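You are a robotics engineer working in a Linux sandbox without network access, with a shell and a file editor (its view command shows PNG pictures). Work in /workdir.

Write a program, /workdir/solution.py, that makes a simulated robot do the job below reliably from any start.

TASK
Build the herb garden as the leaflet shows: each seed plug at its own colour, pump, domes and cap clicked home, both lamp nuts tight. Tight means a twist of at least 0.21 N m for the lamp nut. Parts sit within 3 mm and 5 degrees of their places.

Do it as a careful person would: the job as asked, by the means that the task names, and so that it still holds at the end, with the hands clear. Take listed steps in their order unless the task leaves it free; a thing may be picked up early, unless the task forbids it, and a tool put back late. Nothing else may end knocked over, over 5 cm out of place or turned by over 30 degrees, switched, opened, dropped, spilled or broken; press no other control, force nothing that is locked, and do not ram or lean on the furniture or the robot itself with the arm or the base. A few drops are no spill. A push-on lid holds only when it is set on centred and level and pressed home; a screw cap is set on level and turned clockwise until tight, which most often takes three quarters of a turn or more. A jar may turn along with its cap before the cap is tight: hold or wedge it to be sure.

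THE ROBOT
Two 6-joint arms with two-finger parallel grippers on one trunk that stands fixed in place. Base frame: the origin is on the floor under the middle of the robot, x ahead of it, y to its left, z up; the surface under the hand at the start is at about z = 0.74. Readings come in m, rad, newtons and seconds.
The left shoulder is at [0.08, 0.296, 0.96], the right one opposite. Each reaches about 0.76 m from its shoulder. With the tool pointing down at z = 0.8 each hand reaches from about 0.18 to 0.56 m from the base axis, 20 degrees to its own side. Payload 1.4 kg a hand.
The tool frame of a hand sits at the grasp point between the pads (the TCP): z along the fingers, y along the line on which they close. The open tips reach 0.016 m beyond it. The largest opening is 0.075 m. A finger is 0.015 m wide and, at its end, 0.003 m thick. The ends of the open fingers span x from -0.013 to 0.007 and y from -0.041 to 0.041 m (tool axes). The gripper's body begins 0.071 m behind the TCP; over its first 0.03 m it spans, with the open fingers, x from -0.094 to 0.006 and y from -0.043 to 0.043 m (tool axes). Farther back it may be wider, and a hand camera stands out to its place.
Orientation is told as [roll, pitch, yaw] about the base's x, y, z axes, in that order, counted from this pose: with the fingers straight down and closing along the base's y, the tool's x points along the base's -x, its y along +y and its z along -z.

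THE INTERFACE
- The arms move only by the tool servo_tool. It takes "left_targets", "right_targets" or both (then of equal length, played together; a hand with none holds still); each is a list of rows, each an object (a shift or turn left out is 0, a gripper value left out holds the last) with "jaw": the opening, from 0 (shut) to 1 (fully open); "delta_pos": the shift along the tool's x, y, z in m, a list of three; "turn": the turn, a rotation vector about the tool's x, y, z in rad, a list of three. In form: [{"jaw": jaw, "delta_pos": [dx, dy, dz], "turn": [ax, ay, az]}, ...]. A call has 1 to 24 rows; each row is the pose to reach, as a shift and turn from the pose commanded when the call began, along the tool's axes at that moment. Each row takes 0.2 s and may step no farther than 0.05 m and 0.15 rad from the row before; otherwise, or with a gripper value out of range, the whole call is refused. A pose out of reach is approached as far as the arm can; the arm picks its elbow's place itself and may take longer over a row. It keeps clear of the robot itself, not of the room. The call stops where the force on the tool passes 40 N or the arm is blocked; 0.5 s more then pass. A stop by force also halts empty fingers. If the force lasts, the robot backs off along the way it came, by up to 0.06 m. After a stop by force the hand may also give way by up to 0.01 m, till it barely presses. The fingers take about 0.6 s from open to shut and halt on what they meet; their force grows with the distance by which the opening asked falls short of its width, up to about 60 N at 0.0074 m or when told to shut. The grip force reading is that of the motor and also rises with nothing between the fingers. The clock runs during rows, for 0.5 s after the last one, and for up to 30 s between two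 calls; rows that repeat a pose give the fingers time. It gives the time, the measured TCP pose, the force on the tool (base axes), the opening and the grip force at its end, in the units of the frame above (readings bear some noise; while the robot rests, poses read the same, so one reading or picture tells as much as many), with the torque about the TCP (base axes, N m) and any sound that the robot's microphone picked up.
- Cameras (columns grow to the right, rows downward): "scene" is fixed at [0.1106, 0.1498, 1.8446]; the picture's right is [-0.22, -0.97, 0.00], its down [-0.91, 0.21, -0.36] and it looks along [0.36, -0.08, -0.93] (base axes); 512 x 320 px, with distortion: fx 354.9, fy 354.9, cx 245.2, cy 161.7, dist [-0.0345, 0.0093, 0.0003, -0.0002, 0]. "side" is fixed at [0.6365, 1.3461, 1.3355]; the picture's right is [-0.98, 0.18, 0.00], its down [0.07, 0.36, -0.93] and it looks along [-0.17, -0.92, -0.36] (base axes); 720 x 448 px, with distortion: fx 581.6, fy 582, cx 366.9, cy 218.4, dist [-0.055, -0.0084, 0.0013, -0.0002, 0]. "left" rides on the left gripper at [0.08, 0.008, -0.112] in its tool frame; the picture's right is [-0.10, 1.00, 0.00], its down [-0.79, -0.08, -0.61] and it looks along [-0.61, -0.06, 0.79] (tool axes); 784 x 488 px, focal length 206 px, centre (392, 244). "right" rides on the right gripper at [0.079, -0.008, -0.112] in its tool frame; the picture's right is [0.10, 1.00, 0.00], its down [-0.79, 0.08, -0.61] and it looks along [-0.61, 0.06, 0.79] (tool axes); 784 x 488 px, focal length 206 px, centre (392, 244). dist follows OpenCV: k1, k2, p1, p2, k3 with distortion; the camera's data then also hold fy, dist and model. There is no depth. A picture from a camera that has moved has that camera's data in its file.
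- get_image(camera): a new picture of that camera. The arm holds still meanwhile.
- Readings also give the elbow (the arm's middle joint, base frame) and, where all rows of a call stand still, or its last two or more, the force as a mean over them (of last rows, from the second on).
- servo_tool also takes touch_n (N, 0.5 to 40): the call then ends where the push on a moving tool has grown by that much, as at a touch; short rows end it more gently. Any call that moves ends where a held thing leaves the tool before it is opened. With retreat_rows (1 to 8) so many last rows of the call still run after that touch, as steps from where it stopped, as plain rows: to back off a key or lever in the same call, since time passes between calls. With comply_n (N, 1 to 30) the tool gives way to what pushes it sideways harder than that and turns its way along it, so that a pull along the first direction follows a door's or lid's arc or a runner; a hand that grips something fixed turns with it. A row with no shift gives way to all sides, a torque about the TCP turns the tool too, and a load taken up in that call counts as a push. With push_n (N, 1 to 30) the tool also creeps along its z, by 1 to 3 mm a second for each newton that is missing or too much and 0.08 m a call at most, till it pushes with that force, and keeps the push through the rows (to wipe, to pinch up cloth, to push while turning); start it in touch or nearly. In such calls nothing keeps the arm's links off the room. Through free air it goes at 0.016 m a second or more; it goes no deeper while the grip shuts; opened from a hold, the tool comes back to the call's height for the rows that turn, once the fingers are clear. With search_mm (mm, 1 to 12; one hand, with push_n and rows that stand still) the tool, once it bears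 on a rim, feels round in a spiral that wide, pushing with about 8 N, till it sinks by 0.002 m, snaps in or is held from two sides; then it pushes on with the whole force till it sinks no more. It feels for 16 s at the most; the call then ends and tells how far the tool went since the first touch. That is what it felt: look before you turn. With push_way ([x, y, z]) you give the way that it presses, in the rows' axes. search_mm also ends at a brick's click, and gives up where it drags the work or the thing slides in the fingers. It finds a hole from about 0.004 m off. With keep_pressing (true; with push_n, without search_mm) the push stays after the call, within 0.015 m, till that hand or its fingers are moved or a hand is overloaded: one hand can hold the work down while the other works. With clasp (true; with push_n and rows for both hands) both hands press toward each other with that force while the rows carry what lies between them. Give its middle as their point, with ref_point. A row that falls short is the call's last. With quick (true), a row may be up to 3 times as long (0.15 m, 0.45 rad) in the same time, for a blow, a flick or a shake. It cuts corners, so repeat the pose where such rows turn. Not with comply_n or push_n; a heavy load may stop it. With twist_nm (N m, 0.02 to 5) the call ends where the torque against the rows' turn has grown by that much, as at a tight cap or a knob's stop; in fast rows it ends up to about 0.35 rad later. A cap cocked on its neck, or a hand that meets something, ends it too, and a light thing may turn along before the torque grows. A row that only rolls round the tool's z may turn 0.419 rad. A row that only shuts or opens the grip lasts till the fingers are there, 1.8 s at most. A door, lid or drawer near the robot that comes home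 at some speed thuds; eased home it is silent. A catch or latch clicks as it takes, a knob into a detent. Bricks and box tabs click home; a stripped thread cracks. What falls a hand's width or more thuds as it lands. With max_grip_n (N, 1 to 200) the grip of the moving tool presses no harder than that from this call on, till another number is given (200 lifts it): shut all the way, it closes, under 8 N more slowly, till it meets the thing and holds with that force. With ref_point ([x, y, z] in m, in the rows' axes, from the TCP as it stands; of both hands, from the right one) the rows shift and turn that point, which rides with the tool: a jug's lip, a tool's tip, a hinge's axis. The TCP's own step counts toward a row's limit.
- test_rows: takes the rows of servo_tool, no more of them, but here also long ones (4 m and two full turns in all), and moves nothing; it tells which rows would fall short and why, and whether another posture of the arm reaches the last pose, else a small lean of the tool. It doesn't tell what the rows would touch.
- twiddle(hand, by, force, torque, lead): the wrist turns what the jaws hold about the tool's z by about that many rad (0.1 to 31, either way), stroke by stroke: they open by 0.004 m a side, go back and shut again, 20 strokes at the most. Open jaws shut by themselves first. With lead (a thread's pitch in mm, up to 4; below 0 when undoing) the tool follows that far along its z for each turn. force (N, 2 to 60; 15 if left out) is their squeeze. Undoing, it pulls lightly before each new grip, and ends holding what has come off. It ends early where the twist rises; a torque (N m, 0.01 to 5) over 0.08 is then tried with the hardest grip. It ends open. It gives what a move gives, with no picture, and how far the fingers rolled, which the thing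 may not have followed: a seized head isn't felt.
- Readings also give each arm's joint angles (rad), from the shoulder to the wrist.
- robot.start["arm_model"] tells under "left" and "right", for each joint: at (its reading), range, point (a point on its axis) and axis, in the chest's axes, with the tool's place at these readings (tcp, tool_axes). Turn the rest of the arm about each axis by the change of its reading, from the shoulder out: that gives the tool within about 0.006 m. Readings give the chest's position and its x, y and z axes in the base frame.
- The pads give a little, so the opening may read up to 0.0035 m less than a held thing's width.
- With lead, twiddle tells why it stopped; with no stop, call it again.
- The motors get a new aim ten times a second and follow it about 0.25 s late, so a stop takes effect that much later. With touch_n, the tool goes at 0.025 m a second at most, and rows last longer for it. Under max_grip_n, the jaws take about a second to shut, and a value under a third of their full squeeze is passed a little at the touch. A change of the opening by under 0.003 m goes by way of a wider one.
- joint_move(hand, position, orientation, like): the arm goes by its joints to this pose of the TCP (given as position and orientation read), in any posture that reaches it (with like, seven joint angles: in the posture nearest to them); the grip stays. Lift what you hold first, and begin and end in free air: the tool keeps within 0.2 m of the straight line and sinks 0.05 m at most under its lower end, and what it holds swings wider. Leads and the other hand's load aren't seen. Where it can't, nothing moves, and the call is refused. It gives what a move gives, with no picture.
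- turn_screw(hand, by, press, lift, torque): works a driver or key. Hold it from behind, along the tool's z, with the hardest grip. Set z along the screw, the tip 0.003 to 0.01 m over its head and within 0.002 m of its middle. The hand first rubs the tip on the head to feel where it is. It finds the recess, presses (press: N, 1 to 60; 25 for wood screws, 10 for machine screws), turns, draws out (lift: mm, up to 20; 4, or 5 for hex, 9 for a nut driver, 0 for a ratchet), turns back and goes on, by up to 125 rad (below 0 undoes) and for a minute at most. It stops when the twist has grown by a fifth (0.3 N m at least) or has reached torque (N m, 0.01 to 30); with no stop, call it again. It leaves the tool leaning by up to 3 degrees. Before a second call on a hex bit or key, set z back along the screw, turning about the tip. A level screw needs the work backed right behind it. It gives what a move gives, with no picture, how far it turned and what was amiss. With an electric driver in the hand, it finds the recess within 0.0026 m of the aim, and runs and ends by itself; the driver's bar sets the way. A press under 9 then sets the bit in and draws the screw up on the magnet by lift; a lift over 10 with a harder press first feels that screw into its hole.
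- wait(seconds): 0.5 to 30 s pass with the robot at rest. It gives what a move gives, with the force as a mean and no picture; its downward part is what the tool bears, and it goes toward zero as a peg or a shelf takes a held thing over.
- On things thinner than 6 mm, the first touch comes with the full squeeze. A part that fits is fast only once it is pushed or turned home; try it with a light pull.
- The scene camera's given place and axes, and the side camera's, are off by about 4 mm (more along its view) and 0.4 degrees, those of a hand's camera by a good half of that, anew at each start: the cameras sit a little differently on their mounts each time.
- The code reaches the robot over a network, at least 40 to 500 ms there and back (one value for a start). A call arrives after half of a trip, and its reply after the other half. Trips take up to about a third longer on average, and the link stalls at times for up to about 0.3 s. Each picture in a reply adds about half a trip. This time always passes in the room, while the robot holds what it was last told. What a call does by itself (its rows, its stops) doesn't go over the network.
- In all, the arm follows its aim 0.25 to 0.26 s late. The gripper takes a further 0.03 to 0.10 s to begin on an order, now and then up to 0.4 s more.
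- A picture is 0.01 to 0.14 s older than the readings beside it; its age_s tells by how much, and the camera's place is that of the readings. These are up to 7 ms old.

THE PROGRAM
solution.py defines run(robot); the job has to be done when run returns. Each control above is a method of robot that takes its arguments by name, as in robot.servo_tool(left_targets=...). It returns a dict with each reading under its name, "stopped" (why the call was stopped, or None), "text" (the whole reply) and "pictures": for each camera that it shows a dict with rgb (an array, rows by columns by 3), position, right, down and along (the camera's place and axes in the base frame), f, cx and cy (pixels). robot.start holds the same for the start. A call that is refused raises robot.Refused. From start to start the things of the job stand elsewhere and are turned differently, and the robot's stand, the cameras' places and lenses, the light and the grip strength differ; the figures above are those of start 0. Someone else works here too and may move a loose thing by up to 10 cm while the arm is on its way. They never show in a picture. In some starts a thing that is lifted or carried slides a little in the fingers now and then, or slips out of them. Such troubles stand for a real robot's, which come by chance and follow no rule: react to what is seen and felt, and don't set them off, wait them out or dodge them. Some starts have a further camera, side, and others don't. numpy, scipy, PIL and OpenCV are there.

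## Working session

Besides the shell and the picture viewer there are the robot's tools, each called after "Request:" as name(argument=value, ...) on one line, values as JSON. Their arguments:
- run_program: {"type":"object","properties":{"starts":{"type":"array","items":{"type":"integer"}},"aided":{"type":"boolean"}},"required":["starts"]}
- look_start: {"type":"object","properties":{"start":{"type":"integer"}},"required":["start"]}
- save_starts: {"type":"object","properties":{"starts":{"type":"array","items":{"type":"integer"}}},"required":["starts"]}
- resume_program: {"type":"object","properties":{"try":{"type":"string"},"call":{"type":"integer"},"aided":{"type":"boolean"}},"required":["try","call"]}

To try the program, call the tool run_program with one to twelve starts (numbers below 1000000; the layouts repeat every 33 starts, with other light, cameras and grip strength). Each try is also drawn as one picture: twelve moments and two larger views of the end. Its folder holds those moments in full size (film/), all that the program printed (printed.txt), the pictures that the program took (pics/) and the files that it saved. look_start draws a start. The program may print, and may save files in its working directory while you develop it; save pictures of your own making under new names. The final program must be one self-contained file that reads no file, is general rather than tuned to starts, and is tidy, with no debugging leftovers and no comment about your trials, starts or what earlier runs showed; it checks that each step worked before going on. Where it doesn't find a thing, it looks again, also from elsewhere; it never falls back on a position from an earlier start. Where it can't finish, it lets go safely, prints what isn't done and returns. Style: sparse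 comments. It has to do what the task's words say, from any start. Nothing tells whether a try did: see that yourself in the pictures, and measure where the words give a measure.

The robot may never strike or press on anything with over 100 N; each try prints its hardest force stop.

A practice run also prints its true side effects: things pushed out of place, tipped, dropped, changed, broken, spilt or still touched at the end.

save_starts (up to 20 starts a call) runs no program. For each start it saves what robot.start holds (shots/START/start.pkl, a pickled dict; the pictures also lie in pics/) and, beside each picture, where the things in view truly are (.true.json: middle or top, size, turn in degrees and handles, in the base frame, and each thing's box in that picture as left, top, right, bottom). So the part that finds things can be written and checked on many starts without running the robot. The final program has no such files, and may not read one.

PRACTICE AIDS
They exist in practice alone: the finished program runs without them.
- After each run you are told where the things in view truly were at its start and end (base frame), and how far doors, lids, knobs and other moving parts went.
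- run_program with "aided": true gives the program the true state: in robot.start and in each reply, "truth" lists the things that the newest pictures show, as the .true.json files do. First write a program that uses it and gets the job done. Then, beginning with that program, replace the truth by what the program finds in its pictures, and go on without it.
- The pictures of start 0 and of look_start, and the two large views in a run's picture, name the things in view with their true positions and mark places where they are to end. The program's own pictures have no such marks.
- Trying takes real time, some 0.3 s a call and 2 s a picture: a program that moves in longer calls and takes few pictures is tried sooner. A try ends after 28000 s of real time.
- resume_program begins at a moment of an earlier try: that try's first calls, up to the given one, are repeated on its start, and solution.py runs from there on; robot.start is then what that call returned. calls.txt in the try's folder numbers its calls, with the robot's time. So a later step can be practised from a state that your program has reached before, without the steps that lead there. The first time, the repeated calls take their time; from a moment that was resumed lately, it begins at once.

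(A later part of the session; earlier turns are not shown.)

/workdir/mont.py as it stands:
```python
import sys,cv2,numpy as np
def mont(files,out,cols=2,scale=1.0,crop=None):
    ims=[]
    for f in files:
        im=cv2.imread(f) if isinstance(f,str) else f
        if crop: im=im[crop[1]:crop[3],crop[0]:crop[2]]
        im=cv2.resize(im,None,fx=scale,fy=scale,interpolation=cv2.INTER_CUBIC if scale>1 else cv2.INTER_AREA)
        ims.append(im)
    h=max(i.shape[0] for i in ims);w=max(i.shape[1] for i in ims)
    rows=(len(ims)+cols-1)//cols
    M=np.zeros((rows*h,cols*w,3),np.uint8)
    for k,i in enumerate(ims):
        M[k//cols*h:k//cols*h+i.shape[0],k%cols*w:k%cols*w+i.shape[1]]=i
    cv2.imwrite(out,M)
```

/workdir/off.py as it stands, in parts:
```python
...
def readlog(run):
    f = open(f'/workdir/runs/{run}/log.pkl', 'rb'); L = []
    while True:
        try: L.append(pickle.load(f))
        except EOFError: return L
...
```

```bash
cd /workdir && cat src/12_job.py; cat dev.py build.py off.py exp/fake.py
```

```text
# ---------------------------------------------------------------- the job

def between(A, B, share):
    return A @ small(difference(A, B) * share)


class Gardener(Handler):
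    """The steps of the leaflet."""

    def ends(self, T):
        """For each arm, the sign of x at the end of a long part that is nearer to it."""
        return {arm: arm.sign * np.sign(T[1, 0]) for arm in self.arms}

    def workplace(self, tank):
        """The pose, straight ahead of which the way is free, in which both sockets are best reached."""
        fixed, options = self.obstacles(tank, *self.world.all(*SMALL)), []
        ahead = np.sign(tank.T[1, 0]) * 90
        for x, y, turn in itertools.product(np.arange(0.41, 0.56, 0.01), np.arange(-0.12, 0.17, 0.01), range(-9, 10, 3)):
            T = pose((x, y, TABLE), rz((ahead + turn) * DEG))
            far = max(norm((carry(T, EX * end * POST_X * MM) - shoulder(arm.side)[:3, 3])[:2])
                      for arm, end in self.ends(T).items())
            options.append((far + 0.001 * abs(turn), T))
        bar = self.world.all('bar')
        for _, T in sorted(options, key=lambda option: option[0]):
            balls = np.array([shape_balls(between(tank.T, T, share), tank.shape) for share in (0.35, 0.7, 1)])
            if clearance(balls[-1], bar, 0) > 0.029 and clearance(balls, fixed, 0).min() > 0.008:
                return T
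        raise Mishap('there is no room to draw the tank nearer')

    def end_holds(self, thing, way, places, without):
        """A hold for each arm, at its end of a long part, that serves all along a way, or None."""
        chosen, things = [], self.obstacles(thing, *without)
        for arm, end in self.ends(thing.T).items():
            holds = [hold for x, y in places
                     for hold in self.holds(thing, thing.T, range(-30, 51, 10), [arm], (end * x, y, 0), 0, without)]
            costs = [self.rate(arm, [T @ hold.G for T in way], hold.width + SPARE, 0, things, 0.04).max()
                     + 0.2 * self.rate(arm, [thing.T @ hold.G], hold.width + SPARE, 0, [thing])[0] for hold in holds]
            if min(costs, default=np.inf) == np.inf:
                return None
            chosen.append(holds[np.argmin(costs)])
        dbg('end holds', [hold.lean for hold in chosen])
        return chosen

    def draw_tank(self):
        """Clears the way and draws the tank near enough to work on it with upright hands."""
        tank = self.world.all('tank')[0]
        goal = self.workplace(tank)
        way = [between(tank.T, goal, share) for share in np.linspace(0, 1, 16)]
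        holds = self.end_holds(tank, way + [raised(goal, 0.04)], [(0.1655, y) for y in (-0.02, 0, 0.02)],
                               self.world.all(*SMALL))
        if not holds:
            raise Mishap('the tank is out of reach')
        dbg('tank goal', goal[:3, 3], yaw_of(goal) / DEG, [h.lean for h in holds])
        balls = np.vstack([shape_balls(T, tank.shape) for T in way]
                          + [arm_balls(h.arm, h.arm.reach(T @ h.G), h.width + SPARE) for T in way for h in holds])
        for thing in sorted(self.world.all(*SMALL), key=lambda thing: -thing.shape.high[2]):
            if clearance(balls, [thing], 0) < (0.029 if thing.kind == 'nut' else 0.008):
                hold, T = self.plan(thing, [], [Posed(T, tank.shape) for T in way])
                self.pick(thing, hold)
                self.deliver(self.set_down, hold.arm, T)
        dbg_save(self, 'cleared')
        self.grasp(tank, *holds)
        grips = {arm: inv(tank.T) @ arm.T for arm in self.arms}
        self.follow({arm: [arm.solve(T @ G) for T in way] for arm, G in grips.items()})
        beyond = dict.fromkeys(grips, 0)
        for _ in range(3):
            misses = {arm: (carry(goal @ G, PAD) - carry(arm.T, PAD)) * (1, 1, 0) for arm, G in grips.items()}
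            dbg('  dragged', *[miss / MM for miss in misses.values()])
            if max(map(norm, misses.values())) < 7 * MM:
                break
            beyond = {arm: np.clip(beyond[arm] + 0.8 * misses[arm], -0.04, 0.04) for arm in grips}
            self.follow({arm: list(np.linspace(arm.aim, arm.solve(pose(beyond[arm]) @ goal @ G), 5)[1:])
                         for arm, G in grips.items()})
        self.jaws(self.arms, holds[0].width + SPARE)
        tank.local = goal
        tank.forget(doubt((8, 5, 0.2), (0.05, 0.05, 2)))
        self.rise(self.arms, 0.04)
        for arm in self.arms:
            self.confirm(arm, tank)
        dbg('tank', difference(goal, tank.T) / doubt(1, 1))

    def mount_bar(self, posts):
        """Lays the bar over both studs, with a hand at each of its holes."""
        def seat():
            a, b = (carry(post.T, EZ * 0.1497) for post in posts)
            return pose((a + b) / 2, rz(yaw + wrap(np.arctan2(b[1] - a[1], b[0] - a[0]) - yaw, np.pi)))

        def over(height):
            T = raised(seat(), height)
            return pose(T[:3, 3], ry(-tilt * height / 0.04) @ T[:3, :3])

        def poses(T):
            return {arm: T @ inv(local) for arm, local in locals_.items()}

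        def sight(anew=True):
            aims = {}
            for arm, end in self.ends(bar.T).items():
                post = max(posts, key=lambda post: arm.sign * post.T[1, 3])
                bar.parent, bar.local = arm, locals_[arm]
                if anew:
                    bar.forget(0)
                    bar.loosen(doubt((1.5, 0.4, 1.5), (1, 1.5, 1)), arm.T)
                    self.confirm(arm, post, bar)
                    locals_[arm] = bar.local
                aims[arm] = Aim(carry(bar.T, EX * end * POST_X * MM), carry(post.T, EZ * post.shape.high[2]), 0)
            along = bar.T[:3, 0]
            excess = np.array([(mark - point) @ along for point, mark, _ in aims.values()])
            dbg('  excess', excess / MM)
            return {arm: aim._replace(mark=aim.mark - along * extra)
                    for (arm, aim), extra in zip(aims.items(), excess - excess.mean())}

        bar = self.world.all('bar')[0]
        yaw = yaw_of(bar.T)
        for tilt in np.array([0, 3, 6, 9, 13]) * DEG:
            before = raised(between(bar.T, over(0.04), 0.3), 0.7 * (over(0.04) - bar.T)[2, 3])
            way = [between(A, B, share) for A, B in ((bar.T, before), (before, over(0.04)))
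                   for share in np.linspace(0.1, 1, 10)]
            holds = self.end_holds(bar, way, [(x, 0) for x in (0.155, 0.17)], [])
            if holds:
                break
        else:
            raise Mishap('the bar cannot be lifted over the posts')
        dbg('tilt', tilt / DEG)
        self.grasp(bar, *holds)
        locals_ = {hold.arm: inv(hold.G) for hold in holds}
        self.left.held = self.right.held = bar
        for part in (way[:10], way[10:]):
            self.follow({arm: [arm.solve(poses(T)[arm]) for T in part] for arm in self.arms})
            sight()
        self.approach(poses(over(0.032)), 5 * MM, 3 * MM)
        self.enter(sight, Gate(25, 1))
        self.glide(poses(over(-MM)), 0.004)
        sight()
        self.left.held = self.right.held = None
        bar.attach(posts[0].parent)
        bar.loosen(doubt(1, (1, 0.3, 0.3)))
        self.jaws(self.arms, holds[0].width + SPARE)
        self.rise(self.arms, 0.035)
        for arm in self.arms:
            self.confirm(arm, bar)
        dbg('bar', difference(seat(), bar.T) / doubt(1, 1))

    def screw(self, arm, seat):
        def orbit(T, angle):
            axis = pose(carry(T, nut.local[:3, 3]))
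            return axis @ pose(R=rz(angle)) @ inv(axis) @ T

        def arc(T, step):
            poses = [orbit(T, step * k) for k in range(1, 30)]
            free = self.rate(arm, poses, 0.0304 + SPARE, 0, self.obstacles(nut, *self.world.all('bar', 'post'))) < 8
            return [arm.solve(T) for T in poses[:np.argmin(np.r_[free, False])]]

        nut = arm.held
        over, sight = self.present(arm, seat)
        gate = seat.gates[0]
        self.approach({arm: over(gate.height * MM + CLEAR)}, 9 * MM, 4 * MM, 0.006)
        aims = self.line_up(functools.partial(sight, height=gate.height * MM), gate.play * MM)
        dbg_save(self, 'overstud' + arm.side)
        dbg('sunk', self.dip(aims, 6 * MM) / MM)
        self.unsettle(arm)
        sight(True)
        dbg('on stud', (nut.T - seat.T)[:3, 3] / MM)
        grip = 10
        for stroke in range(14):
            way = arc(raised(arm.T, -MM), -0.1)
            for k in range(0, len(way), 8):
                self.follow({arm: way[k:k + 8]})
                dbg('  turned', k, (arm.aim - arm.q) * 1000, (nut.T - seat.T)[:3, 3] / MM)
            if abs(arm.aim - arm.q)[5] > 0.024:
                grip *= 1.4
            if grip > 60:
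                break
            T = arm.T
            self.jaws([arm], 0.0304 + SPARE)
            self.follow({arm: arc(T, 0.13)})
            self.jaws([arm], 0, max_grip_n=grip)
            nut.loosen(doubt(1.5, 1))
            self.look(arm, self.world.all('bar')[0], nut)
            dbg('stroke', stroke, len(way), grip, arm.width / MM, (nut.T - seat.T)[:3, 3] / MM)
        self.release(arm)

    def still_holds(self, arm):
        return arm.held and arm.width > min(GRIPS[arm.held.kind].widths.values()) * MM - 5 * MM

    def deliver(self, put, arm, place):
        """Puts a held part somewhere, and tries again as long as it stays in the hand."""
        for tries_left in (2, 1, 0):
            try:
                return put(arm, place)
            except Mishap as mishap:
                dbg('MISHAP in hand', mishap)
                self.play({arm: [arm.q]})
                if not (tries_left and self.still_holds(arm)):
                    raise
                self.rise([arm], max(0.02, self.sunken(arm.held) + 0.012))
                arm.held.loosen(doubt((3, 0.3, 3), (1, 6, 1)), arm.T)
                self.confirm(arm, arm.held)

    def fit(self, kind, seat):
        """Fetches a part, regripping it on the way if need be, and fits it."""
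        loose = [thing for thing in self.world.all(kind) if thing not in self.done.values()]
        if not loose:
            raise Mishap(f'no {kind} is to be found')
        thing = min(loose, key=lambda thing: norm(thing.middle - seat.T[:3, 3]))
        for _ in range(5):
            puts = self.holds(thing, seat.T, seat.leans, rise=seat.overhead)
            if not puts:
                raise Mishap(f'the place of the {kind} cannot be reached')
            hold, T = self.plan(thing, puts)
            self.pick(thing, hold)
            if T is None:
                self.deliver(self.screw if kind == 'nut' else self.insert, hold.arm, seat)
                thing.attach(seat.parent)
                return thing
            self.deliver(self.set_down, hold.arm, T)
        raise Mishap(f'no grip on the {kind} serves to fit it')

    def let_go(self):
        """Sets down what the hands still hold and lifts them clear."""
        self.play({arm: [arm.q] for arm in self.arms})
        for arm in self.arms:
            thing = arm.held
            for place in itertools.islice(self.spots(thing, [arm], []), 6) if thing else ():
                with contextlib.suppress(Mishap):
                    if self.still_holds(arm):
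                        self.set_down(arm, pose(place) @ resting(thing.kind, levelled(thing.kind, thing.T)[:3, :3]))
            if arm.held:
                self.world.lose(arm.held)
                arm.held = None
                self.jaws([arm], arm.width + SPARE)
        self.rise(self.arms, 0.03)

    def step(self, name, kind, action, *arguments):
        """Does a step of the job, clearing up and looking round again after each mishap."""
        for tries_left in (4, 3, 2, 1, 0):
            try:
                if name not in self.done:
                    if self.world.changed or self.world.missing(kind):
                        self.resurvey(kind)
                    self.done[name] = action(*arguments)
                    dbg_save(self, name)
                return self.done[name]
            except Mishap as mishap:
                dbg('MISHAP', name, mishap)
                self.let_go()
                if not tries_left:
                    raise

    def build(self):
        def fit(name, kind, *seat):
            return self.step(name, kind, self.fit, kind, Seat(*seat))

        if not self.world:
            self.done = {}
            self.survey()
            dbg_save(self, 'survey')
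        self.step('tank', 'tank', self.draw_tank)
        tank, clicking = self.world.all('tank')[0], (16, 24, 32)
        if MODE != 'A':
            if MODE != 'B':
                fit('pump', 'pump', tank, (0, 0, 7.5), [Gate(62, 6), Gate(5.5, 0.6)], 20, clicking)
            deck = fit('deck', 'deck', tank, (0, 0, 62), [Gate(7.5, 0.8, 6)], 30, [4])
            herbs = {herb: HERBS[herb] for herb in (list(HERBS)[1::2] if MODE == 'B' else HERBS)}
            baskets = {herb: fit(f'{herb} basket', 'basket', deck, (x, 0, -31.3), [Gate(35.8, 1.4)], 60)
                       for herb, (_, x) in herbs.items()}
            for herb, basket in baskets.items():
                fit(f'{herb} plug', herb, basket, (0, 0, 3), [Gate(46, 2.2), Gate(27, 1.3)], 70)
            for herb, basket in baskets.items():
                fit(f'{herb} dome', 'dome', basket, (0, 0, 38.8), [Gate(24, 2.5), Gate(10, 0.8)], 20, clicking)
            fit('cap', 'cap', deck, (0, 0, 8), [Gate(14.8, 0.8)], 20, clicking)
        if MODE != 'B':
            posts = [fit(f'post {k}', 'post', tank, (x, 0, 40), [Gate(29.4, 0.5)], 57, [6])
                     for k, x in enumerate((-POST_X, POST_X), 1)]
            self.step('lamp bar', 'bar', self.mount_bar, posts)
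            for k, post in enumerate(posts, 1):
                fit(f'nut {k}', 'nut', post, (0, 0, 165.4), [Gate(9, 0.7)], 40)


MODE = ''


def run(robot):
    Gardener(robot).build()


# ---- development harness
import pickle, time, sys, traceback
np.set_printoptions(precision=3, suppress=True, linewidth=170)
class Recorder:
    def __init__(s, robot):
        s._r = robot; s.start = robot.start; s.Refused = robot.Refused; s._f = open('log.pkl', 'wb'); s.n = 0; s.t = 0
        s._put('start', {}, robot.start)
    def _put(s, name, kw, r):
        r = dict(r); r['pictures'] = {k: {a: b for a, b in v.items() if a != 'rgb'} for k, v in (r.get('pictures') or {}).items()}
        s.t = r.get('time_s', s.t)
        pickle.dump((name, kw, r), s._f); s._f.flush()
    def __getattr__(s, name):
        f = getattr(s._r, name)
        def call(**kw):
            r = f(**kw); s.n += 1; s._put(name, kw, r); return r
        return call
_REC = None
_DBG = None
def dbg(*a):
    global _DBG
    if _DBG is None: _DBG = open('dbg.txt', 'w')
    print('[%d %.0fs]' % (_REC.n, _REC.t) if _REC else '', *a, file=_DBG, flush=True)
def dbg2(*a): pass
def dbg_reply(r):
    extra = [l for l in r['text'].splitlines() if not l.startswith(('time_s', 'left_', 'right_', 'chest', 'left joints', 'right joints', 'stops so far'))]
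    if extra: dbg('    >>', ' | '.join(extra)[:300])
def dbg_route(slack, n):
    if slack < 0 or n > 25: dbg("tight route", slack, n)
def dbg_trim(arm, step): pass
def dbg_view(G, view, things, matches, marks):
    dbg('    look', view.arm.side[0], *['%s %.2f/%d/%d' % (t.kind.upper() if t in things else t.kind[:4], m.support, m.amount, m.surprise) for t, m in zip(marks + list(things), matches)])
    pickle.dump((_REC.n, view.arm.side, view.T, view.posture.T, view.width, view.arm.balance, [(t.kind, t.T, t in things) for t in G.world.things]), _VIEWS); _VIEWS.flush()
def dbg_tour(G, views): dbg('TOUR missing', [k for k in KINDS if G.world.missing(k)])
def dbg_save(G, name):
    robot, G.robot = G.robot, None
    open(f'state_{name}.pkl', 'wb').write(dumps(G)); G.robot = robot; dbg('SAVED', name)
_run = globals().get('run')
def run(robot):
    global _REC, _VIEWS
    _VIEWS = open('views.pkl', 'wb')
    _REC = Recorder(robot)
    try: (globals().get('main') or _run)(_REC)
    except Exception: dbg(traceback.format_exc()); print(traceback.format_exc()[-150:])
    dbg('cpu', time.process_time())
"""build.py [experiment.py | final]: concatenates src into solution.py"""
import glob, sys, re
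def source(): return '\n\n'.join(open(f).read() for f in sorted(glob.glob('/workdir/src/[0-9]*.py')))
if __name__ == '__main__':
    s = source(); a = sys.argv[1:]
    if a == ['final']: s = ''.join(l for l in s.splitlines(True) if not re.match(r'\s*dbg\w*\(', l))
    else: s += open('/workdir/dev.py').read() + open('/workdir/devpickle.py').read() + ''.join(open(f).read() for f in a)
    compile(s, 'solution.py', 'exec'); open('/workdir/solution.py', 'w').write(s); print(s.count('\n'), 'lines')
"""offline helpers: loads src, replays logs"""
import glob, pickle, sys, time
for _f in sorted(glob.glob('/workdir/src/[0-9]*.py')): exec(compile(open(_f).read(), _f, 'exec'))
np.set_printoptions(precision=4, suppress=True, linewidth=170)
from mont import mont
def dbg(*a): print(*a)
def readlog(run):
    f = open(f'/workdir/runs/{run}/log.pkl', 'rb'); L = []
    while True:
        try: L.append(pickle.load(f))
        except EOFError: return L
class Replay:
    class Refused(Exception): pass
    def __init__(s, run):
        s.L = readlog(run); s.start = s.L[0][2]; s.n = 0; s.run = run
        k = [i for i, e in enumerate(s.L) if e[0] == 'get_image']
        fs = sorted(glob.glob(f'/workdir/runs/{run}/pics/*.png'), key=lambda f: int(f.split('/')[-1].split('_')[0]))
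        s.files = dict(zip(k, fs[-len(k):]))
    def __getattr__(s, name):
        def call(**kw):
            s.n += 1; nm, k, r = s.L[s.n]; assert nm == name, (s.n, nm, name)
            for v in r['pictures'].values(): v['rgb'] = cv2.imread(s.files[s.n])[..., ::-1]
            return r
        return call
def views_of(run, cls=None, count=999):
    """body and the views of a run, following the logged commands"""
    R = Replay(run); B = (cls or Body)(R); V = []
    while R.n + 1 < len(R.L) and len(V) < count:
        name, kw, r = R.L[R.n + 1]
        if name == 'get_image':
            if kw['camera'] in SIDES: V.append(B.picture(getattr(B, kw['camera']))); V[-1].others = {a: (a.posture, a.width) for a in B.arms}; V[-1].n = R.n
            else: R.n += 1
            continue
        R.n += 1
        for a in B.arms:
            rows = kw.get(a.side + '_targets')
            if r['stopped']: a.aim = a.angles(r)
            elif rows: a.aim = inverse(forward(a.aim) @ small(np.r_[rows[-1]['delta_pos'], rows[-1]['turn']]))
            a.read(r)
    return B, V
def ortho(v, F, w, h, s=0.0002, grid=0.01, gamma=0.6):
    """picture on the xy plane of pose F (x right, y down)"""
    a, b = np.meshgrid(np.arange(-w / 2, w / 2, s), np.arange(-h / 2, h / 2, s))
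    im = cv2.remap(v.rgb[..., ::-1], v.pixels(carry(inv(v.T) @ F, np.dstack([a, b, 0 * a]))).astype(np.float32), None, cv2.INTER_CUBIC)
    im = (255 * (im / 255.) ** gamma).astype(np.uint8)
    for x in np.arange(-30, 31) * grid:
        for y in np.arange(-30, 31) * grid: cv2.circle(im, (int((x + w / 2) / s), int((y + h / 2) / s)), 3 if x == y == 0 else 1, (0, 0, 255), -1)
    return im
def overlay(v, items, scale=3, crop=None, fingers=False, gamma=0.75, pad=12):
    """items: list of Posed; draws the visible edge samples; crop: index of the item to crop round"""
    scene = list(items) + v.robot(); pts = []
    for k, p in enumerate(scene[:len(items) + 2 * fingers]):
        o = Outline(v, p.T, p.shape, scene[:k] + scene[k + 1:])
        if len(o.samples):
            st, pl = o.peaks(p.T, 3); pts += list(zip(o.project(p.T)[1], (st * np.exp(-(pl / 1.2) ** 2 / 2)).max(1), o.weight))
    x0, y0, x1, y1 = 0, 0, 784, 488
    if isinstance(crop, int):
        p = items[crop]; uv = v.pixels(carry(inv(v.T) @ p.T, np.vstack([s.body.corners for s in p.shape.solids])))
        c = (uv.min(0) + uv.max(0)) / 2; r = min(np.ptp(uv, axis=0).max() / 2 + pad, 300); x0, y0, x1, y1 = *(c - r), *(c + r); scale = scale / (2 * r) if scale > 50 else scale
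    elif crop: x0, y0, x1, y1 = crop
    M = np.array([[-scale, 0, x1 * scale], [0, -scale, y1 * scale]], float)
    im = cv2.warpAffine(v.rgb[..., ::-1], M, (int((x1 - x0) * scale), int((y1 - y0) * scale)), flags=cv2.INTER_CUBIC); im = (255 * (im / 255.) ** gamma).astype(np.uint8)
    for uv, s, w in pts:
        cv2.circle(im, tuple((16 * (M @ [*uv, 1])).astype(int).tolist()), 20 if w > 0.5 else 12, (0, 255, 0) if s > 0.4 else (0, 0, 255), -1, cv2.LINE_AA, 4)
    return im
def old_views(runs):
    D = [pickle.load(open(f'/workdir/runs/{r}/log.pkl', 'rb')) for r in runs]
    class F:
        start = D[0]['start']
        def get_image(s, camera): return s.start
    B = Body(F()); V = []
    for d in D:
        for e in d['log']:
            if e['k'] == 'pic' and e['cam'] == e['side']:
                a = getattr(B, e['side']); a.aim = e['cu']; u = e['u']; s = a.sign; n = a.side
                a.read({n + '_joint angles': [-s * u[0], u[1], 0, u[2], u[3], s * u[4] + np.pi / 2, s * u[5]], n + '_position': e['p'], n + '_width': e['w'], n + '_contact_force': 0, n + '_wrist_torque': 0})
                V.append(View(a, e['pic']))
    return B, V
def true_things(layout):
    from tr import truth
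    out = []
    for t in sorted(truth(layout % 33), key=lambda t: -t['size'][0]):
        w = t['name'].split(); out.append((w[0] if w[-1] == 'plug' else w[-1], pose((*t['centre'][:2], t['foot_top_z'][0]), rz(t['yaw'] * DEG)), t))
    return out
def dbg2(*a): pass
exec(open('/workdir/devpickle.py').read())
dbg_tour = dbg_reply = dbg_trim = dbg_view = dbg_save = dbg2
def dbg_route(slack, n):
    if slack < 0 or n > 25: dbg("tight route", slack, n)
"""dry run of the plans with a perfect robot and no pictures"""
import sys;sys.path[:0]=['/workdir','/workdir/exp']
import off
from off import *
from cache import surveyed
class Fake(Gardener):
    t=0
    def play(s,ways,width=None,**o):
        s.t+=0.9+0.2*max(map(len,ways.values()))
        for a,w in ways.items():
            a.q=a.aim=w[-1];a.posture=Posture(a.model,a.q,np.zeros(6),a.posture)
            if width is not None: a.width=width or s.want
        return dict(stopped=None,text='click')
    def grasp(s,t,*h): s.want=h[0].width;super().grasp(t,*h)
    def look(s,arm,*things): s.t+=0.5;return [Match(t.T,1,100) for t in things]
    def survey(s): pass
    def let_go(s): raise
Arm.lead=lambda s,w:list(w);Arm.friction=lambda s,q,w:w*1e-9;Arm.pushing=lambda s,q,f,p:q
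def fake(run):
    f=f'/workdir/cache/w{run}.pkl'
    if os.path.exists(f'/workdir/runs/{run}/state_survey.pkl'): G=load_state(run,'survey')
    else:
        if not os.path.exists(f):
            G,V,spots=surveyed(run);G.world=World(G.belief,V);G.world.survey(V,spots);open(f,'wb').write(dumps(G))
        G=off._U(open(f,'rb')).load()
    G.__class__=Fake;G.done={};G.world.changed=False;G.sounds=''
    for a in G.arms: a.drag=np.array([a.FRICTION]*2)
    return G
if __name__=='__main__':
  v='-v' in sys.argv
  for run in [a for a in sys.argv[1:] if a!='-v']:
    log=[];off.dbg=lambda *a:(log.append(a),v and print(*a));G=fake(run);t0=time.process_time()
    try: G.build()
    except Mishap as e:
        import traceback;print('MISHAP',e,[f'{f.name}:{f.lineno}' for f in traceback.extract_tb(e.__traceback__)][1:])
    print(run,'sim %.0f cpu %.0f'%(G.t,time.process_time()-t0),*[l[1][:2] for l in log if l[0]=='tank goal'],' '.join({'pick':lambda:f'{l[1]}:{l[2][0]}{l[4]}','set down':lambda:'v','end holds':lambda:str(l[1]),'tight route':lambda:'T%.0f'%(l[1]*1000)}.get(l[0])() for l in log if l[0] in('end holds','pick','set down','tight route')))
```

```bash
cd /workdir && cat devpickle.py see.py lg.sh ed.py exp/cache.py exp/det.py; ls runs cache; du -sh runs; df -h . | tail -1
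```

```text
Belief.__getstate__ = lambda s: dict(s.__dict__, blocks=dict(s.blocks))
Belief.__setstate__ = lambda s, d: s.__dict__.update(d, blocks=weakref.WeakValueDictionary(d['blocks']))
import io
class _P(pickle.Pickler):
    def persistent_id(s, o):
        if isinstance(o, type) and globals().get(o.__name__) is o and o.__module__ in (__name__, 'builtins') : return ('c', o.__name__)
        if isinstance(o, Shape):
            for k, v in SHAPES.items():
                if v is o: return ('s', k)
class _U(pickle.Unpickler):
    def persistent_load(s, p): return globals()[p[1]] if p[0] == 'c' else SHAPES[p[1]]
def dumps(o): f = io.BytesIO(); _P(f).dump(o); return f.getvalue()
def load_state(run, name, robot=None):
    G = _U(open(f'/workdir/runs/{run}/state_{name}.pkl', 'rb')).load(); G.robot = robot; return G
"""see.py RUN CALL[:kind[:radius_px]] ... [-n no overlay]: the pictures of these calls with the believed edges"""
from off import *
def load_views(run):
    f = open(f'/workdir/runs/{run}/views.pkl', 'rb'); D = {}
    while True:
        try: e = pickle.load(f); D[e[0]] = e
        except EOFError: return D
class V_(View):
    T = None
    def __init__(s, R, e):
        n, side, s.T, P, s.width, bal, s.things = e; N = namedtuple('N', 'T balance'); s.posture = s.arm = N(P, bal)
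        s.rgb = np.ascontiguousarray(cv2.imread(R.files[n])[..., ::-1]); p = R.L[n][2]['pictures'][side]; s.focal = p['f']; s.middle = np.array([p['cx'], p['cy']]) - 0.5
        s.lens = np.array([[s.focal, 0, s.middle[0]], [0, s.focal, s.middle[1]], [0, 0, 1]])
if __name__ == '__main__':
    run = glob.glob(f'/workdir/runs/{sys.argv[1]}')[0].split('/')[-1]; R = Replay(run); D = load_views(run); ims = []
    for a in sys.argv[2:]:
        if a == '-n': continue
        a = a.split(':'); v = V_(R, D[min(D, key=lambda n: abs(n - int(a[0])))])
        items = [Posed(T, SHAPES[k]) for k, T, _ in v.things if v.shows(T, SHAPES[k])] * ('-n' not in sys.argv)
        if len(a) == 1: ims.append(overlay(v, items, 1)); continue
        k, T, _ = max((t for t in v.things if t[0] == a[1]), key=lambda t: t[2] - norm(t[1][:3, 3] - v.posture.T[:3, 3])); r = int(a[2]) if len(a) > 2 else 60
        c = v.pixels(carry(inv(v.T) @ T, np.array(eval(a[3])) * MM if len(a) > 3 else SHAPES[k].centre)); ims.append(overlay(v, items, 200 / r, (*(c - r), *(c + r))))
    mont(ims, '/workdir/v/a.png', min(len(ims), 2 if ims[0].shape[1] > 500 else 3 if len(ims) != 4 else 4))
#!/bin/bash
# lg.sh RUN FROM_CALL TO_CALL [l]: dbg lines (looks only shown in brief unless l)
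awk -v a=$2 -v b=$3 '{n=substr($1,2)+0} /^\[/ && n>=a && n<=b' runs/$1/dbg.txt | { [ "$4" = l ] && cat || sed -E '/look/{s/ [a-z]{3,4} [0-9.]+\/[0-9]+\/[0-9]+//g}'; } | sed -E 's/ [0-9]+s\]/]/; s/ +/ /g; s/\[ /[/g; s/(\.[0-9][0-9])[0-9]+/\1/g' | cut -c1-170
def sub(f, a, b):
    import glob
    f = glob.glob(f'/workdir/src/{f}*')[0] if f[0].isdigit() else f
    s = open(f).read(); assert s.count(a) == 1, (f, a, s.count(a)); open(f, 'w').write(s.replace(a, b))
def between(f, a, b, new):
    """replaces from the start of a up to (not including) b; b=None: to the end"""
    import glob
    f = glob.glob(f'/workdir/src/{f}*')[0] if f[0].isdigit() else f
    s = open(f).read(); assert s.count(a) == 1, (f, a, s.count(a)); i = s.index(a); j = s.index(b, i + 1) if b else len(s)
    open(f, 'w').write(s[:i] + new + s[j:])
"""calibrated surveys, pickled"""
import sys;sys.path.insert(0,'/workdir')
import off, os
from off import *
def surveyed(run):
    f=f'/workdir/cache/{run}.pkl'
    if os.path.exists(f): return pickle.load(open(f,'rb'))
    B,V=views_of(run,count=14)
    for a in B.arms: own=[v for v in V if v.arm is a];balance_colours(own);calibrate_mount(own)
    spots=calibrate(B.belief,V);B.robot=None
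    pickle.dump((B,V,spots),open(f,'wb'));return B,V,spots
import sys;sys.path.insert(0,'/workdir')
import off
from off import *
from cache import surveyed
log=[];off.dbg=lambda *a:log.append(a)
if '-v' in sys.argv: off.dbg2=print;sys.argv.remove('-v')
ims=[]
for run in sys.argv[1:]:
    B,V,spots=surveyed(run);t0=t1=time.process_time();W=World(B.belief,V);log.clear();W.survey(V,spots)
    print(run,len(spots),'t %.1f %.1f'%(t1-t0,time.process_time()-t1),'missing',[k for k in KINDS if W.missing(k)],' '.join(l[1][:4]+l[3][1:] for l in log if l[0]=='found'))
    P=[];Q=[];N=[]
    for k,T,t in true_things(int(run.split('start')[1])):
        c=W.all(k)
        if c: f=min(c,key=lambda f:norm(f.middle-t['centre']));P.append(f.middle);Q.append(t['centre']);N.append((k,wrap(yaw_of(f.T)/DEG-t['yaw'],SYMMETRY[k]) if k in SYMMETRY else 0))
    P=np.array(P);Q=np.array(Q);A=cv2.estimateAffinePartial2D(P[:,:2]*1000,Q[:,:2]*1000)[0];E=np.c_[P[:,:2]*1000@A[:,:2].T+A[:,2],P[:,2]*1000]-Q*1000
    print('  scale %.4f'%np.hypot(*A[0,:2]),'rms',np.median(abs(E),0).round(1),[(k,e.round(1).tolist(),round(y)) for (k,y),e in zip(N,E) if norm(e)>2 or abs(y)>2])
    ims.append(overlay(V[1],W.scene(),1.6,(100,0,700,320)))
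mont(ims[:6],'v/a.png',2)
cache:
012_start10.pkl
012_start4.pkl
013_start0.pkl
013_start1.pkl
013_start21.pkl
013_start3.pkl
013_start8.pkl
022_start35.pkl
022_start41.pkl
022_start71.pkl
022_start72.pkl
024_start106.pkl
024_start108.pkl
024_start110.pkl
024_start111.pkl
024_start112.pkl
024_start113.pkl
024_start114.pkl
024_start115.pkl
024_start116.pkl
024_start117.pkl
024_start118.pkl
024_start119.pkl
025_start121.pkl
025_start122.pkl
025_start123.pkl
025_start124.pkl
025_start125.pkl
025_start126.pkl
025_start127.pkl
025_start128.pkl
025_start129.pkl
025_start130.pkl
025_start131.pkl
w012_start10.pkl
w012_start4.pkl
w013_start0.pkl
w013_start1.pkl
w013_start21.pkl
w013_start3.pkl
w013_start8.pkl

runs:
003_start4
004_start0
005_start0
005_start10
005_start4
006_start0
006_start10
006_start4
008_start10
009_start10
010_start17
011_start17
012_start10
012_start4
013_start0
013_start1
013_start21
013_start3
013_start8
014_start10
014_start4
015_start4
016_start10
016_start3
016_start4
017_start4
018_start4
019_start10
019_start3
019_start4
020_start3
020_start4
021_start4
022_start35
022_start37
022_start41
022_start43
022_start68
022_start70
022_start71
022_start72
023_start10
024_start106
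024_start108
024_start110
024_start111
024_start112
024_start113
024_start114
024_start115
024_start116
024_start117
024_start118
024_start119
025_start121
025_start122
025_start123
025_start124
025_start125
025_start126
025_start127
025_start128
025_start129
025_start130
025_start131
2.6G	runs
/dev/vda        252G  5.0G   77G   7% /
```

View /workdir/start0/pics/000_scene.png

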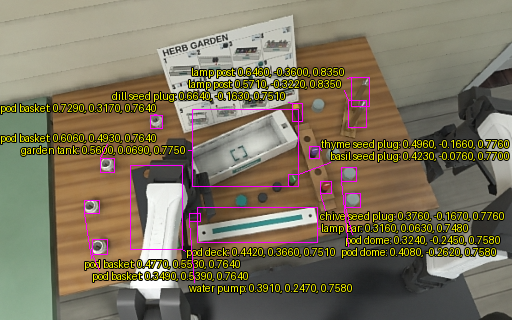

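```bash
cd /workdir && ./lg.sh 022_start37 255 345 | grep -v "turned" | head -90; python - <<'E'
from off import *
L=readlog('022_start37')
for n in range(296,345):
    nm,kw,r=L[n]
    if nm=='servo_tool':
        s='left' if 'left_targets' in kw else 'right'; t=kw[s+'_targets']
        print(n,s[0],len(t),round(t[-1]['turn'][2],2),t[-1].get('jaw') and round(t[-1]['jaw'],2),r[s+'_wrist_torque'],r[s+'_contact_force'],r[s+'_width'],r[s+'_gripper_force'],r['stopped'])
E
```

```text
[255] excess [0.65 1.89]
[255] line up [-0.95 1.25] turn 0.00 tilt [0.31 -0.39] height 7.1
[255] line up [-0.02 1.31] turn 0.00 tilt [0.31 -0.39] height 5.3
[256] excess [1.66 1.88]
[256] line up [-0.47 1.78] turn 0.00 tilt [0.29 -0.32] height 7.1
[256] line up [0.30 1.83] turn 0.00 tilt [0.29 -0.32] height 5.4
[257] excess [1.66 1.83]
[257] line up [0.09 1.78] turn 0.00 tilt [0.30 -0.42] height 6.7
[257] line up [-0.09 1.79] turn 0.00 tilt [0.30 -0.42] height 5.5
[258] excess [1.32 1.84]
[258] line up [-0.88 1.58] turn 0.00 tilt [0.30 -0.43] height 7.4
[258] line up [-0.11 1.62] turn 0.00 tilt [0.30 -0.43] height 5.5
[259] excess [2.24 1.26]
[259] line up [0.02 1.79] turn 0.00 tilt [0.35 -0.42] height 6.5
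[259] line up [0.00 1.80] turn 0.00 tilt [0.35 -0.42] height 5.0
[260] excess [1.54 1.52 ]
[260] line up [-0.42 1.54] turn 0.00 tilt [0.29 -0.42] height 7.1
[260] line up [-0.01 1.57] turn 0.00 tilt [0.29 -0.42] height 5.0
[261] excess [0.08 1.45]
[261] line up [-0.74 0.76] turn 0.00 tilt [0.29 -0.43] height 6.9
[261] line up [0.00 0.81] turn 0.00 tilt [0.29 -0.43] height 5.0
[262] look l POST 0.91/74/1 BAR 0.92/133/0
[263] look r POST 0.95/52/1 BAR 0.95/139/0
[263] excess [1.30 1.69]
[263] line up seen [-0.56 1.48] turn 0.00 tilt [0.18 -0.47] height 6.3
[263] line up seen [-0.15 1.52] turn 0.00 tilt [0.18 -0.47] height 4.7
[264] excess [3.06 3.03]
[264] line up [-0.06 3.03] turn 0.00 tilt [0.00 -0.62] height 5.3
[264] line up [-0.91 3.02] turn 0.00 tilt [0.00 -0.62] height 4.9
[265] excess [2.62 2.66]
[265] line up [-1.09 2.58] turn 0.00 tilt [0.14 -0.61] height 5.1
[265] line up [-0.97 2.62] turn 0.00 tilt [0.14 -0.61] height 4.8
[266] excess [1.45 3.15]
[266] line up [-0.03 2.31] turn 0.00 tilt [0.32 -0.51] height 4.8
[266] line up [-0.72 2.31] turn 0.00 tilt [0.32 -0.51] height 4.5
[267] excess [1.23 1.18]
[267] line up [-0.05 1.23] turn 0.00 tilt [0.43 -0.48] height 5.6
[267] line up [-0.25 1.24] turn 0.00 tilt [0.43 -0.48] height 4.5
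[268] look l POST 0.91/73/2 BAR 0.92/132/0
[269] look r POST 0.95/54/1 BAR 0.95/139/0
[269] excess [1.40 0.86]
[269] line up seen [-0.57 1.10] turn 0.00 tilt [0.20 -0.49] height 5.1
[269] line up seen [-0.32 1.14] turn 0.00 tilt [0.20 -0.49] height 4.0
[269] excess [1.40 0.86]
[270] sunk 6.0
[272] look l POST 0.86/52/10 BAR 0.92/128/0
[273] look r POST 0.89/60/0 BAR 0.96/133/0
[273] excess [-2.11 -2.39]
[276] look l BAR 0.94/178/3
[277] look r BAR 0.93/172/1
[277] bar [0.4 0.89 0.19 -0.30 0.31 0.17]
[277] SAVED lamp bar
[299] sought pump 0.01 0.01 [1.11 0.98 -0.00 -0.00 0.00 0.12]
[299] sought pump 0.01 0.02 [-0.47 0.98 0. -0.00 -0.00 8.82]
[299] sought pump 0.03 0.03 [-1.2 -1.14 0.01 -0.01 -0. 4.58]
[299] gone pump
[299] found pump [0.35 0.03 0.76 ] 0.38 89
[299] TOUR missing []
[299] pick nut left lean 10 cost 2.1 [0.33 0.35 0.74 ]
[302] look l NUT 0.88/55/1
[303] approach [-0.59 -0.37 0.34]
[304] gripped nut [-2.10]
[306] look l NUT 0.94/40/0
[306] in hand [-0.42 -0.01 -0.14 -0.17 0.51 0.06]
[308] look l POST 0.88/24/2 NUT 0.92/39/0
[309] approach [0.56 -1.4 5.84]
[310] approach [-0.22 -0.91 -0.06]
[311] look l POST 0.90/26/0 NUT 0.91/41/0
[311] line up seen [-0.12 -0.69] turn -0.00 tilt [0.18 0.04] height 7.3
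[312] line up [1.48 0.32] turn 0.00 tilt [-0.04 0.14] height 4.8
[313] line up [-3.42 0.19] turn 0.00 tilt [1.14 -0.20] height 5.1
[314] line up [0.81 -1.34] turn 0.00 tilt [0.28 0.37] height 5.2
[315] line up [-1.58 1.34] turn 0.00 tilt [0.45 -0.36] height 5.2
[316] line up [2.09 -2.90] turn 0.00 tilt [0.40 0.90] height 5.3
[317] line up [0.23 -0.45] turn 0.00 tilt [0.33 0.18] height 5.1
[318] look l POST 0.92/26/0 NUT 0.96/39/0
[318] line up seen [0.37 -0.99] turn -0.00 tilt [0.14 0.35 ] height 5.2
[319] line up [0.93 0.02] turn -0.00 tilt [-0.10 0.20] height 5.3
[320] look l POST 0.90/26/0 NUT 0.94/40/0
[320] line up seen [1.02 -0.17 ] turn -0.00 tilt [-0.22 0.28] height 5.2
[321] line up [0.59 -2.77] turn -0.00 tilt [0.14 0.71] height 5.2
[322] line up [2.20 -1.19] turn -0.00 tilt [-0.44 0.56] height 4.8
[323] line up [-0.61 0.85] turn -0.00 tilt [-0.17 -0.21] height 7.0
[324] look l POST 0.92/25/0 NUT 0.91/41/0
[324] line up seen [-0.93 0.94] turn -0.00 tilt [-0.08 -0.30] height 7.1
[325] line up [3.50 -1.66] turn 0.00 tilt [-0.35 0.82] height 7.3
[326] line up [-0.01 -0.98] turn -0.00 tilt [0.08 0.21] height 7.3
[327] look l POST 0.90/25/0 NUT 0.91/41/0
[327] line up seen [-0.05 -0.79] turn -0.00 tilt [0.10 0.12] height 7.3
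[327] SAVED overstudleft
297 l 11 0.25 None [0.02, 0.09, 0.06] [6.2, -0.4, 4.1] 0.0621 0.1 None
300 r 8 0.37 None [-0.04, -0.03, -0.03] [3.1, 0.1, -1.9] 0.0617 0.1 None
301 l 11 -0.07 0.59 [-0.01, 0.06, 0.03] [0.4, -1.1, 2.0] 0.0441 0.1 None
303 l 4 0.0 None [-0.05, 0.08, 0.0] [0.4, -1.7, 2.7] 0.0441 0.0 None
304 l 2 0.0 0.0 [0.01, -0.03, -0.01] [-2.1, 0.2, 0.9] 0.0283 18.9 None
305 l 4 0.0 None [-0.01, -0.05, 0.01] [0.6, -0.4, -3.2] 0.0283 25.1 None
307 l 17 0.61 None [0.04, 0.07, 0.02] [-5.7, 1.5, -1.9] 0.0283 25.4 None
309 l 3 0.0 None [-0.02, 0.05, 0.02] [5.9, -3.6, 2.0] 0.0283 25.1 None
310 l 5 -0.01 None [0.01, 0.03, 0.04] [6.7, -3.1, 3.4] 0.0283 25.4 None
312 l 5 0.0 None [0.04, -0.05, 0.03] [-3.3, 0.8, -1.7] 0.0283 25.5 None
313 l 5 0.0 None [-0.02, 0.1, -0.03] [3.6, -1.8, 1.8] 0.0283 25.8 None
314 l 5 0.0 None [0.01, -0.06, 0.06] [2.3, -1.6, 1.4] 0.0283 25.9 None
315 l 5 -0.0 None [0.07, 0.05, -0.01] [3.2, -1.0, 1.9] 0.0283 25.5 None
316 l 5 0.0 None [-0.09, -0.03, -0.01] [2.4, -1.0, 0.5] 0.0283 25.4 None
317 l 5 -0.0 None [0.01, 0.01, 0.03] [0.3, -0.2, -0.5] 0.0283 25.6 None
319 l 5 -0.0 None [0.06, 0.03, 0.06] [0.5, 0.0, 0.0] 0.0283 25.8 None
321 l 5 -0.0 None [-0.04, 0.07, -0.02] [-0.5, 0.9, -0.5] 0.0283 25.7 None
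322 l 5 -0.0 None [0.08, 0.05, 0.02] [-4.5, 2.1, -2.3] 0.0283 25.1 None
323 l 5 -0.0 None [0.07, 0.06, 0.01] [-1.1, 1.0, -0.4] 0.0283 25.0 None
325 l 5 0.0 None [-0.04, -0.03, 0.04] [-1.2, 1.5, -0.2] 0.0283 25.7 None
326 l 5 -0.0 None [-0.01, 0.05, -0.01] [-1.8, 0.3, -1.5] 0.0283 25.6 None
328 l 4 0.0 None [-0.02, 0.03, -0.04] [-5.0, 3.1, -0.9] 0.0282 24.9 None
330 l 9 0.81 None [0.0, -0.04, 0.11] [6.7, -3.1, 3.7] 0.0282 25.2 None
331 l 9 0.79 None [0.05, -0.07, 0.12] [5.1, -3.3, 3.2] 0.0282 25.3 None
332 l 4 0.29 None [-0.1, 0.03, 0.11] [6.2, -3.1, 2.4] 0.0282 25.3 None
333 l 2 -0.01 0.59 [-0.01, 0.0, 0.01] [-1.4, 1.0, -1.3] 0.0441 0.0 None
334 l 24 -2.98 None [-0.05, 0.01, -0.08] [6.0, -3.2, 0.9] 0.0441 0.1 None
335 l 7 -0.76 None [0.02, -0.04, -0.03] [6.2, -2.9, 1.5] 0.0441 0.2 None
336 l 2 0.02 0.0 [0.0, -0.03, 0.03] [-2.8, 1.5, -2.2] 0.0322 0.1 None
338 l 9 0.8 None [0.07, 0.05, 0.11] [-4.7, 3.0, 0.1] 0.0289 11.4 None
339 l 9 0.79 None [0.13, 0.08, 0.1] [6.6, -4.0, 3.7] 0.0289 11.9 None
340 l 9 0.79 None [-0.01, -0.06, 0.08] [5.9, -2.8, 2.2] 0.0289 12.0 None
341 l 6 0.49 None [0.01, -0.04, 0.13] [4.3, -1.9, 2.7] 0.0289 11.6 None
342 l 2 -0.02 0.59 [0.01, 0.01, -0.05] [-1.3, 0.5, -1.7] 0.0442 0.0 None
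343 l 24 -2.97 None [0.04, -0.08, -0.06] [4.3, -2.9, 1.5] 0.0442 0.2 None
344 l 1 -0.0 None [0.0, 0.0, -0.07] [4.7, -2.8, 1.2] 0.0442 0.0 None
```

```bash
cd /workdir && ./lg.sh 022_start37 327 400 | grep -v "turned" | head -40
```

```text
[327] look l POST 0.90/25/0 NUT 0.91/41/0
[327] line up seen [-0.05 -0.79] turn -0.00 tilt [0.10 0.12] height 7.3
[327] SAVED overstudleft
[328] sunk 3.09
[329] look l POST 0.88/25/0 NUT 0.94/40/0
[329] on stud [0.70 -1.03 6.47]
[337] sought bar 0.00 0.96 [0.61 1.90 0.24 -0.96 -0.22 0.52]
[337] look l BAR 0.96/124/0 NUT 0.73/49/8
[337] stroke 0 19 10 32.19 [-3.83 1.76 5.91]
[346] look l BAR 0.96/113/0 NUT 0.56/37/9
[346] stroke 1 29 10 30.09 [-4.43 2.10 5.29]
[354] look l BAR 0.95/116/8 NUT 0.62/48/10
[354] stroke 2 29 10 32.9 [-4.60 1.14 5.86]
[362] look l BAR 0.97/121/21 NUT 0.62/41/5
[362] stroke 3 29 14.0 29.6 [-4.46 1.57 5.23]
[370] look l BAR 0.94/119/5 NUT 0.63/57/5
[370] stroke 4 29 19.59 32.09 [-4.33 3.25 3.59]
[378] sought bar 0.14 0.93 [0.32 -2.18 -0.59 0.99 -0.14 -0.46 ]
[378] look l BAR 0.93/105/0 NUT 0.91/21/2
[378] stroke 5 29 19.59 26.3 [-0.47 3.56 2.32]
[386] look l BAR 0.92/107/11 NUT 0.83/35/14
[386] stroke 6 29 19.59 33.2 [0.87 3.60 1.28]
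[394] look l BAR 0.90/107/4 NUT 0.80/31/3
[394] stroke 7 29 19.59 32.4 [1.32 4.78 0.50]
```

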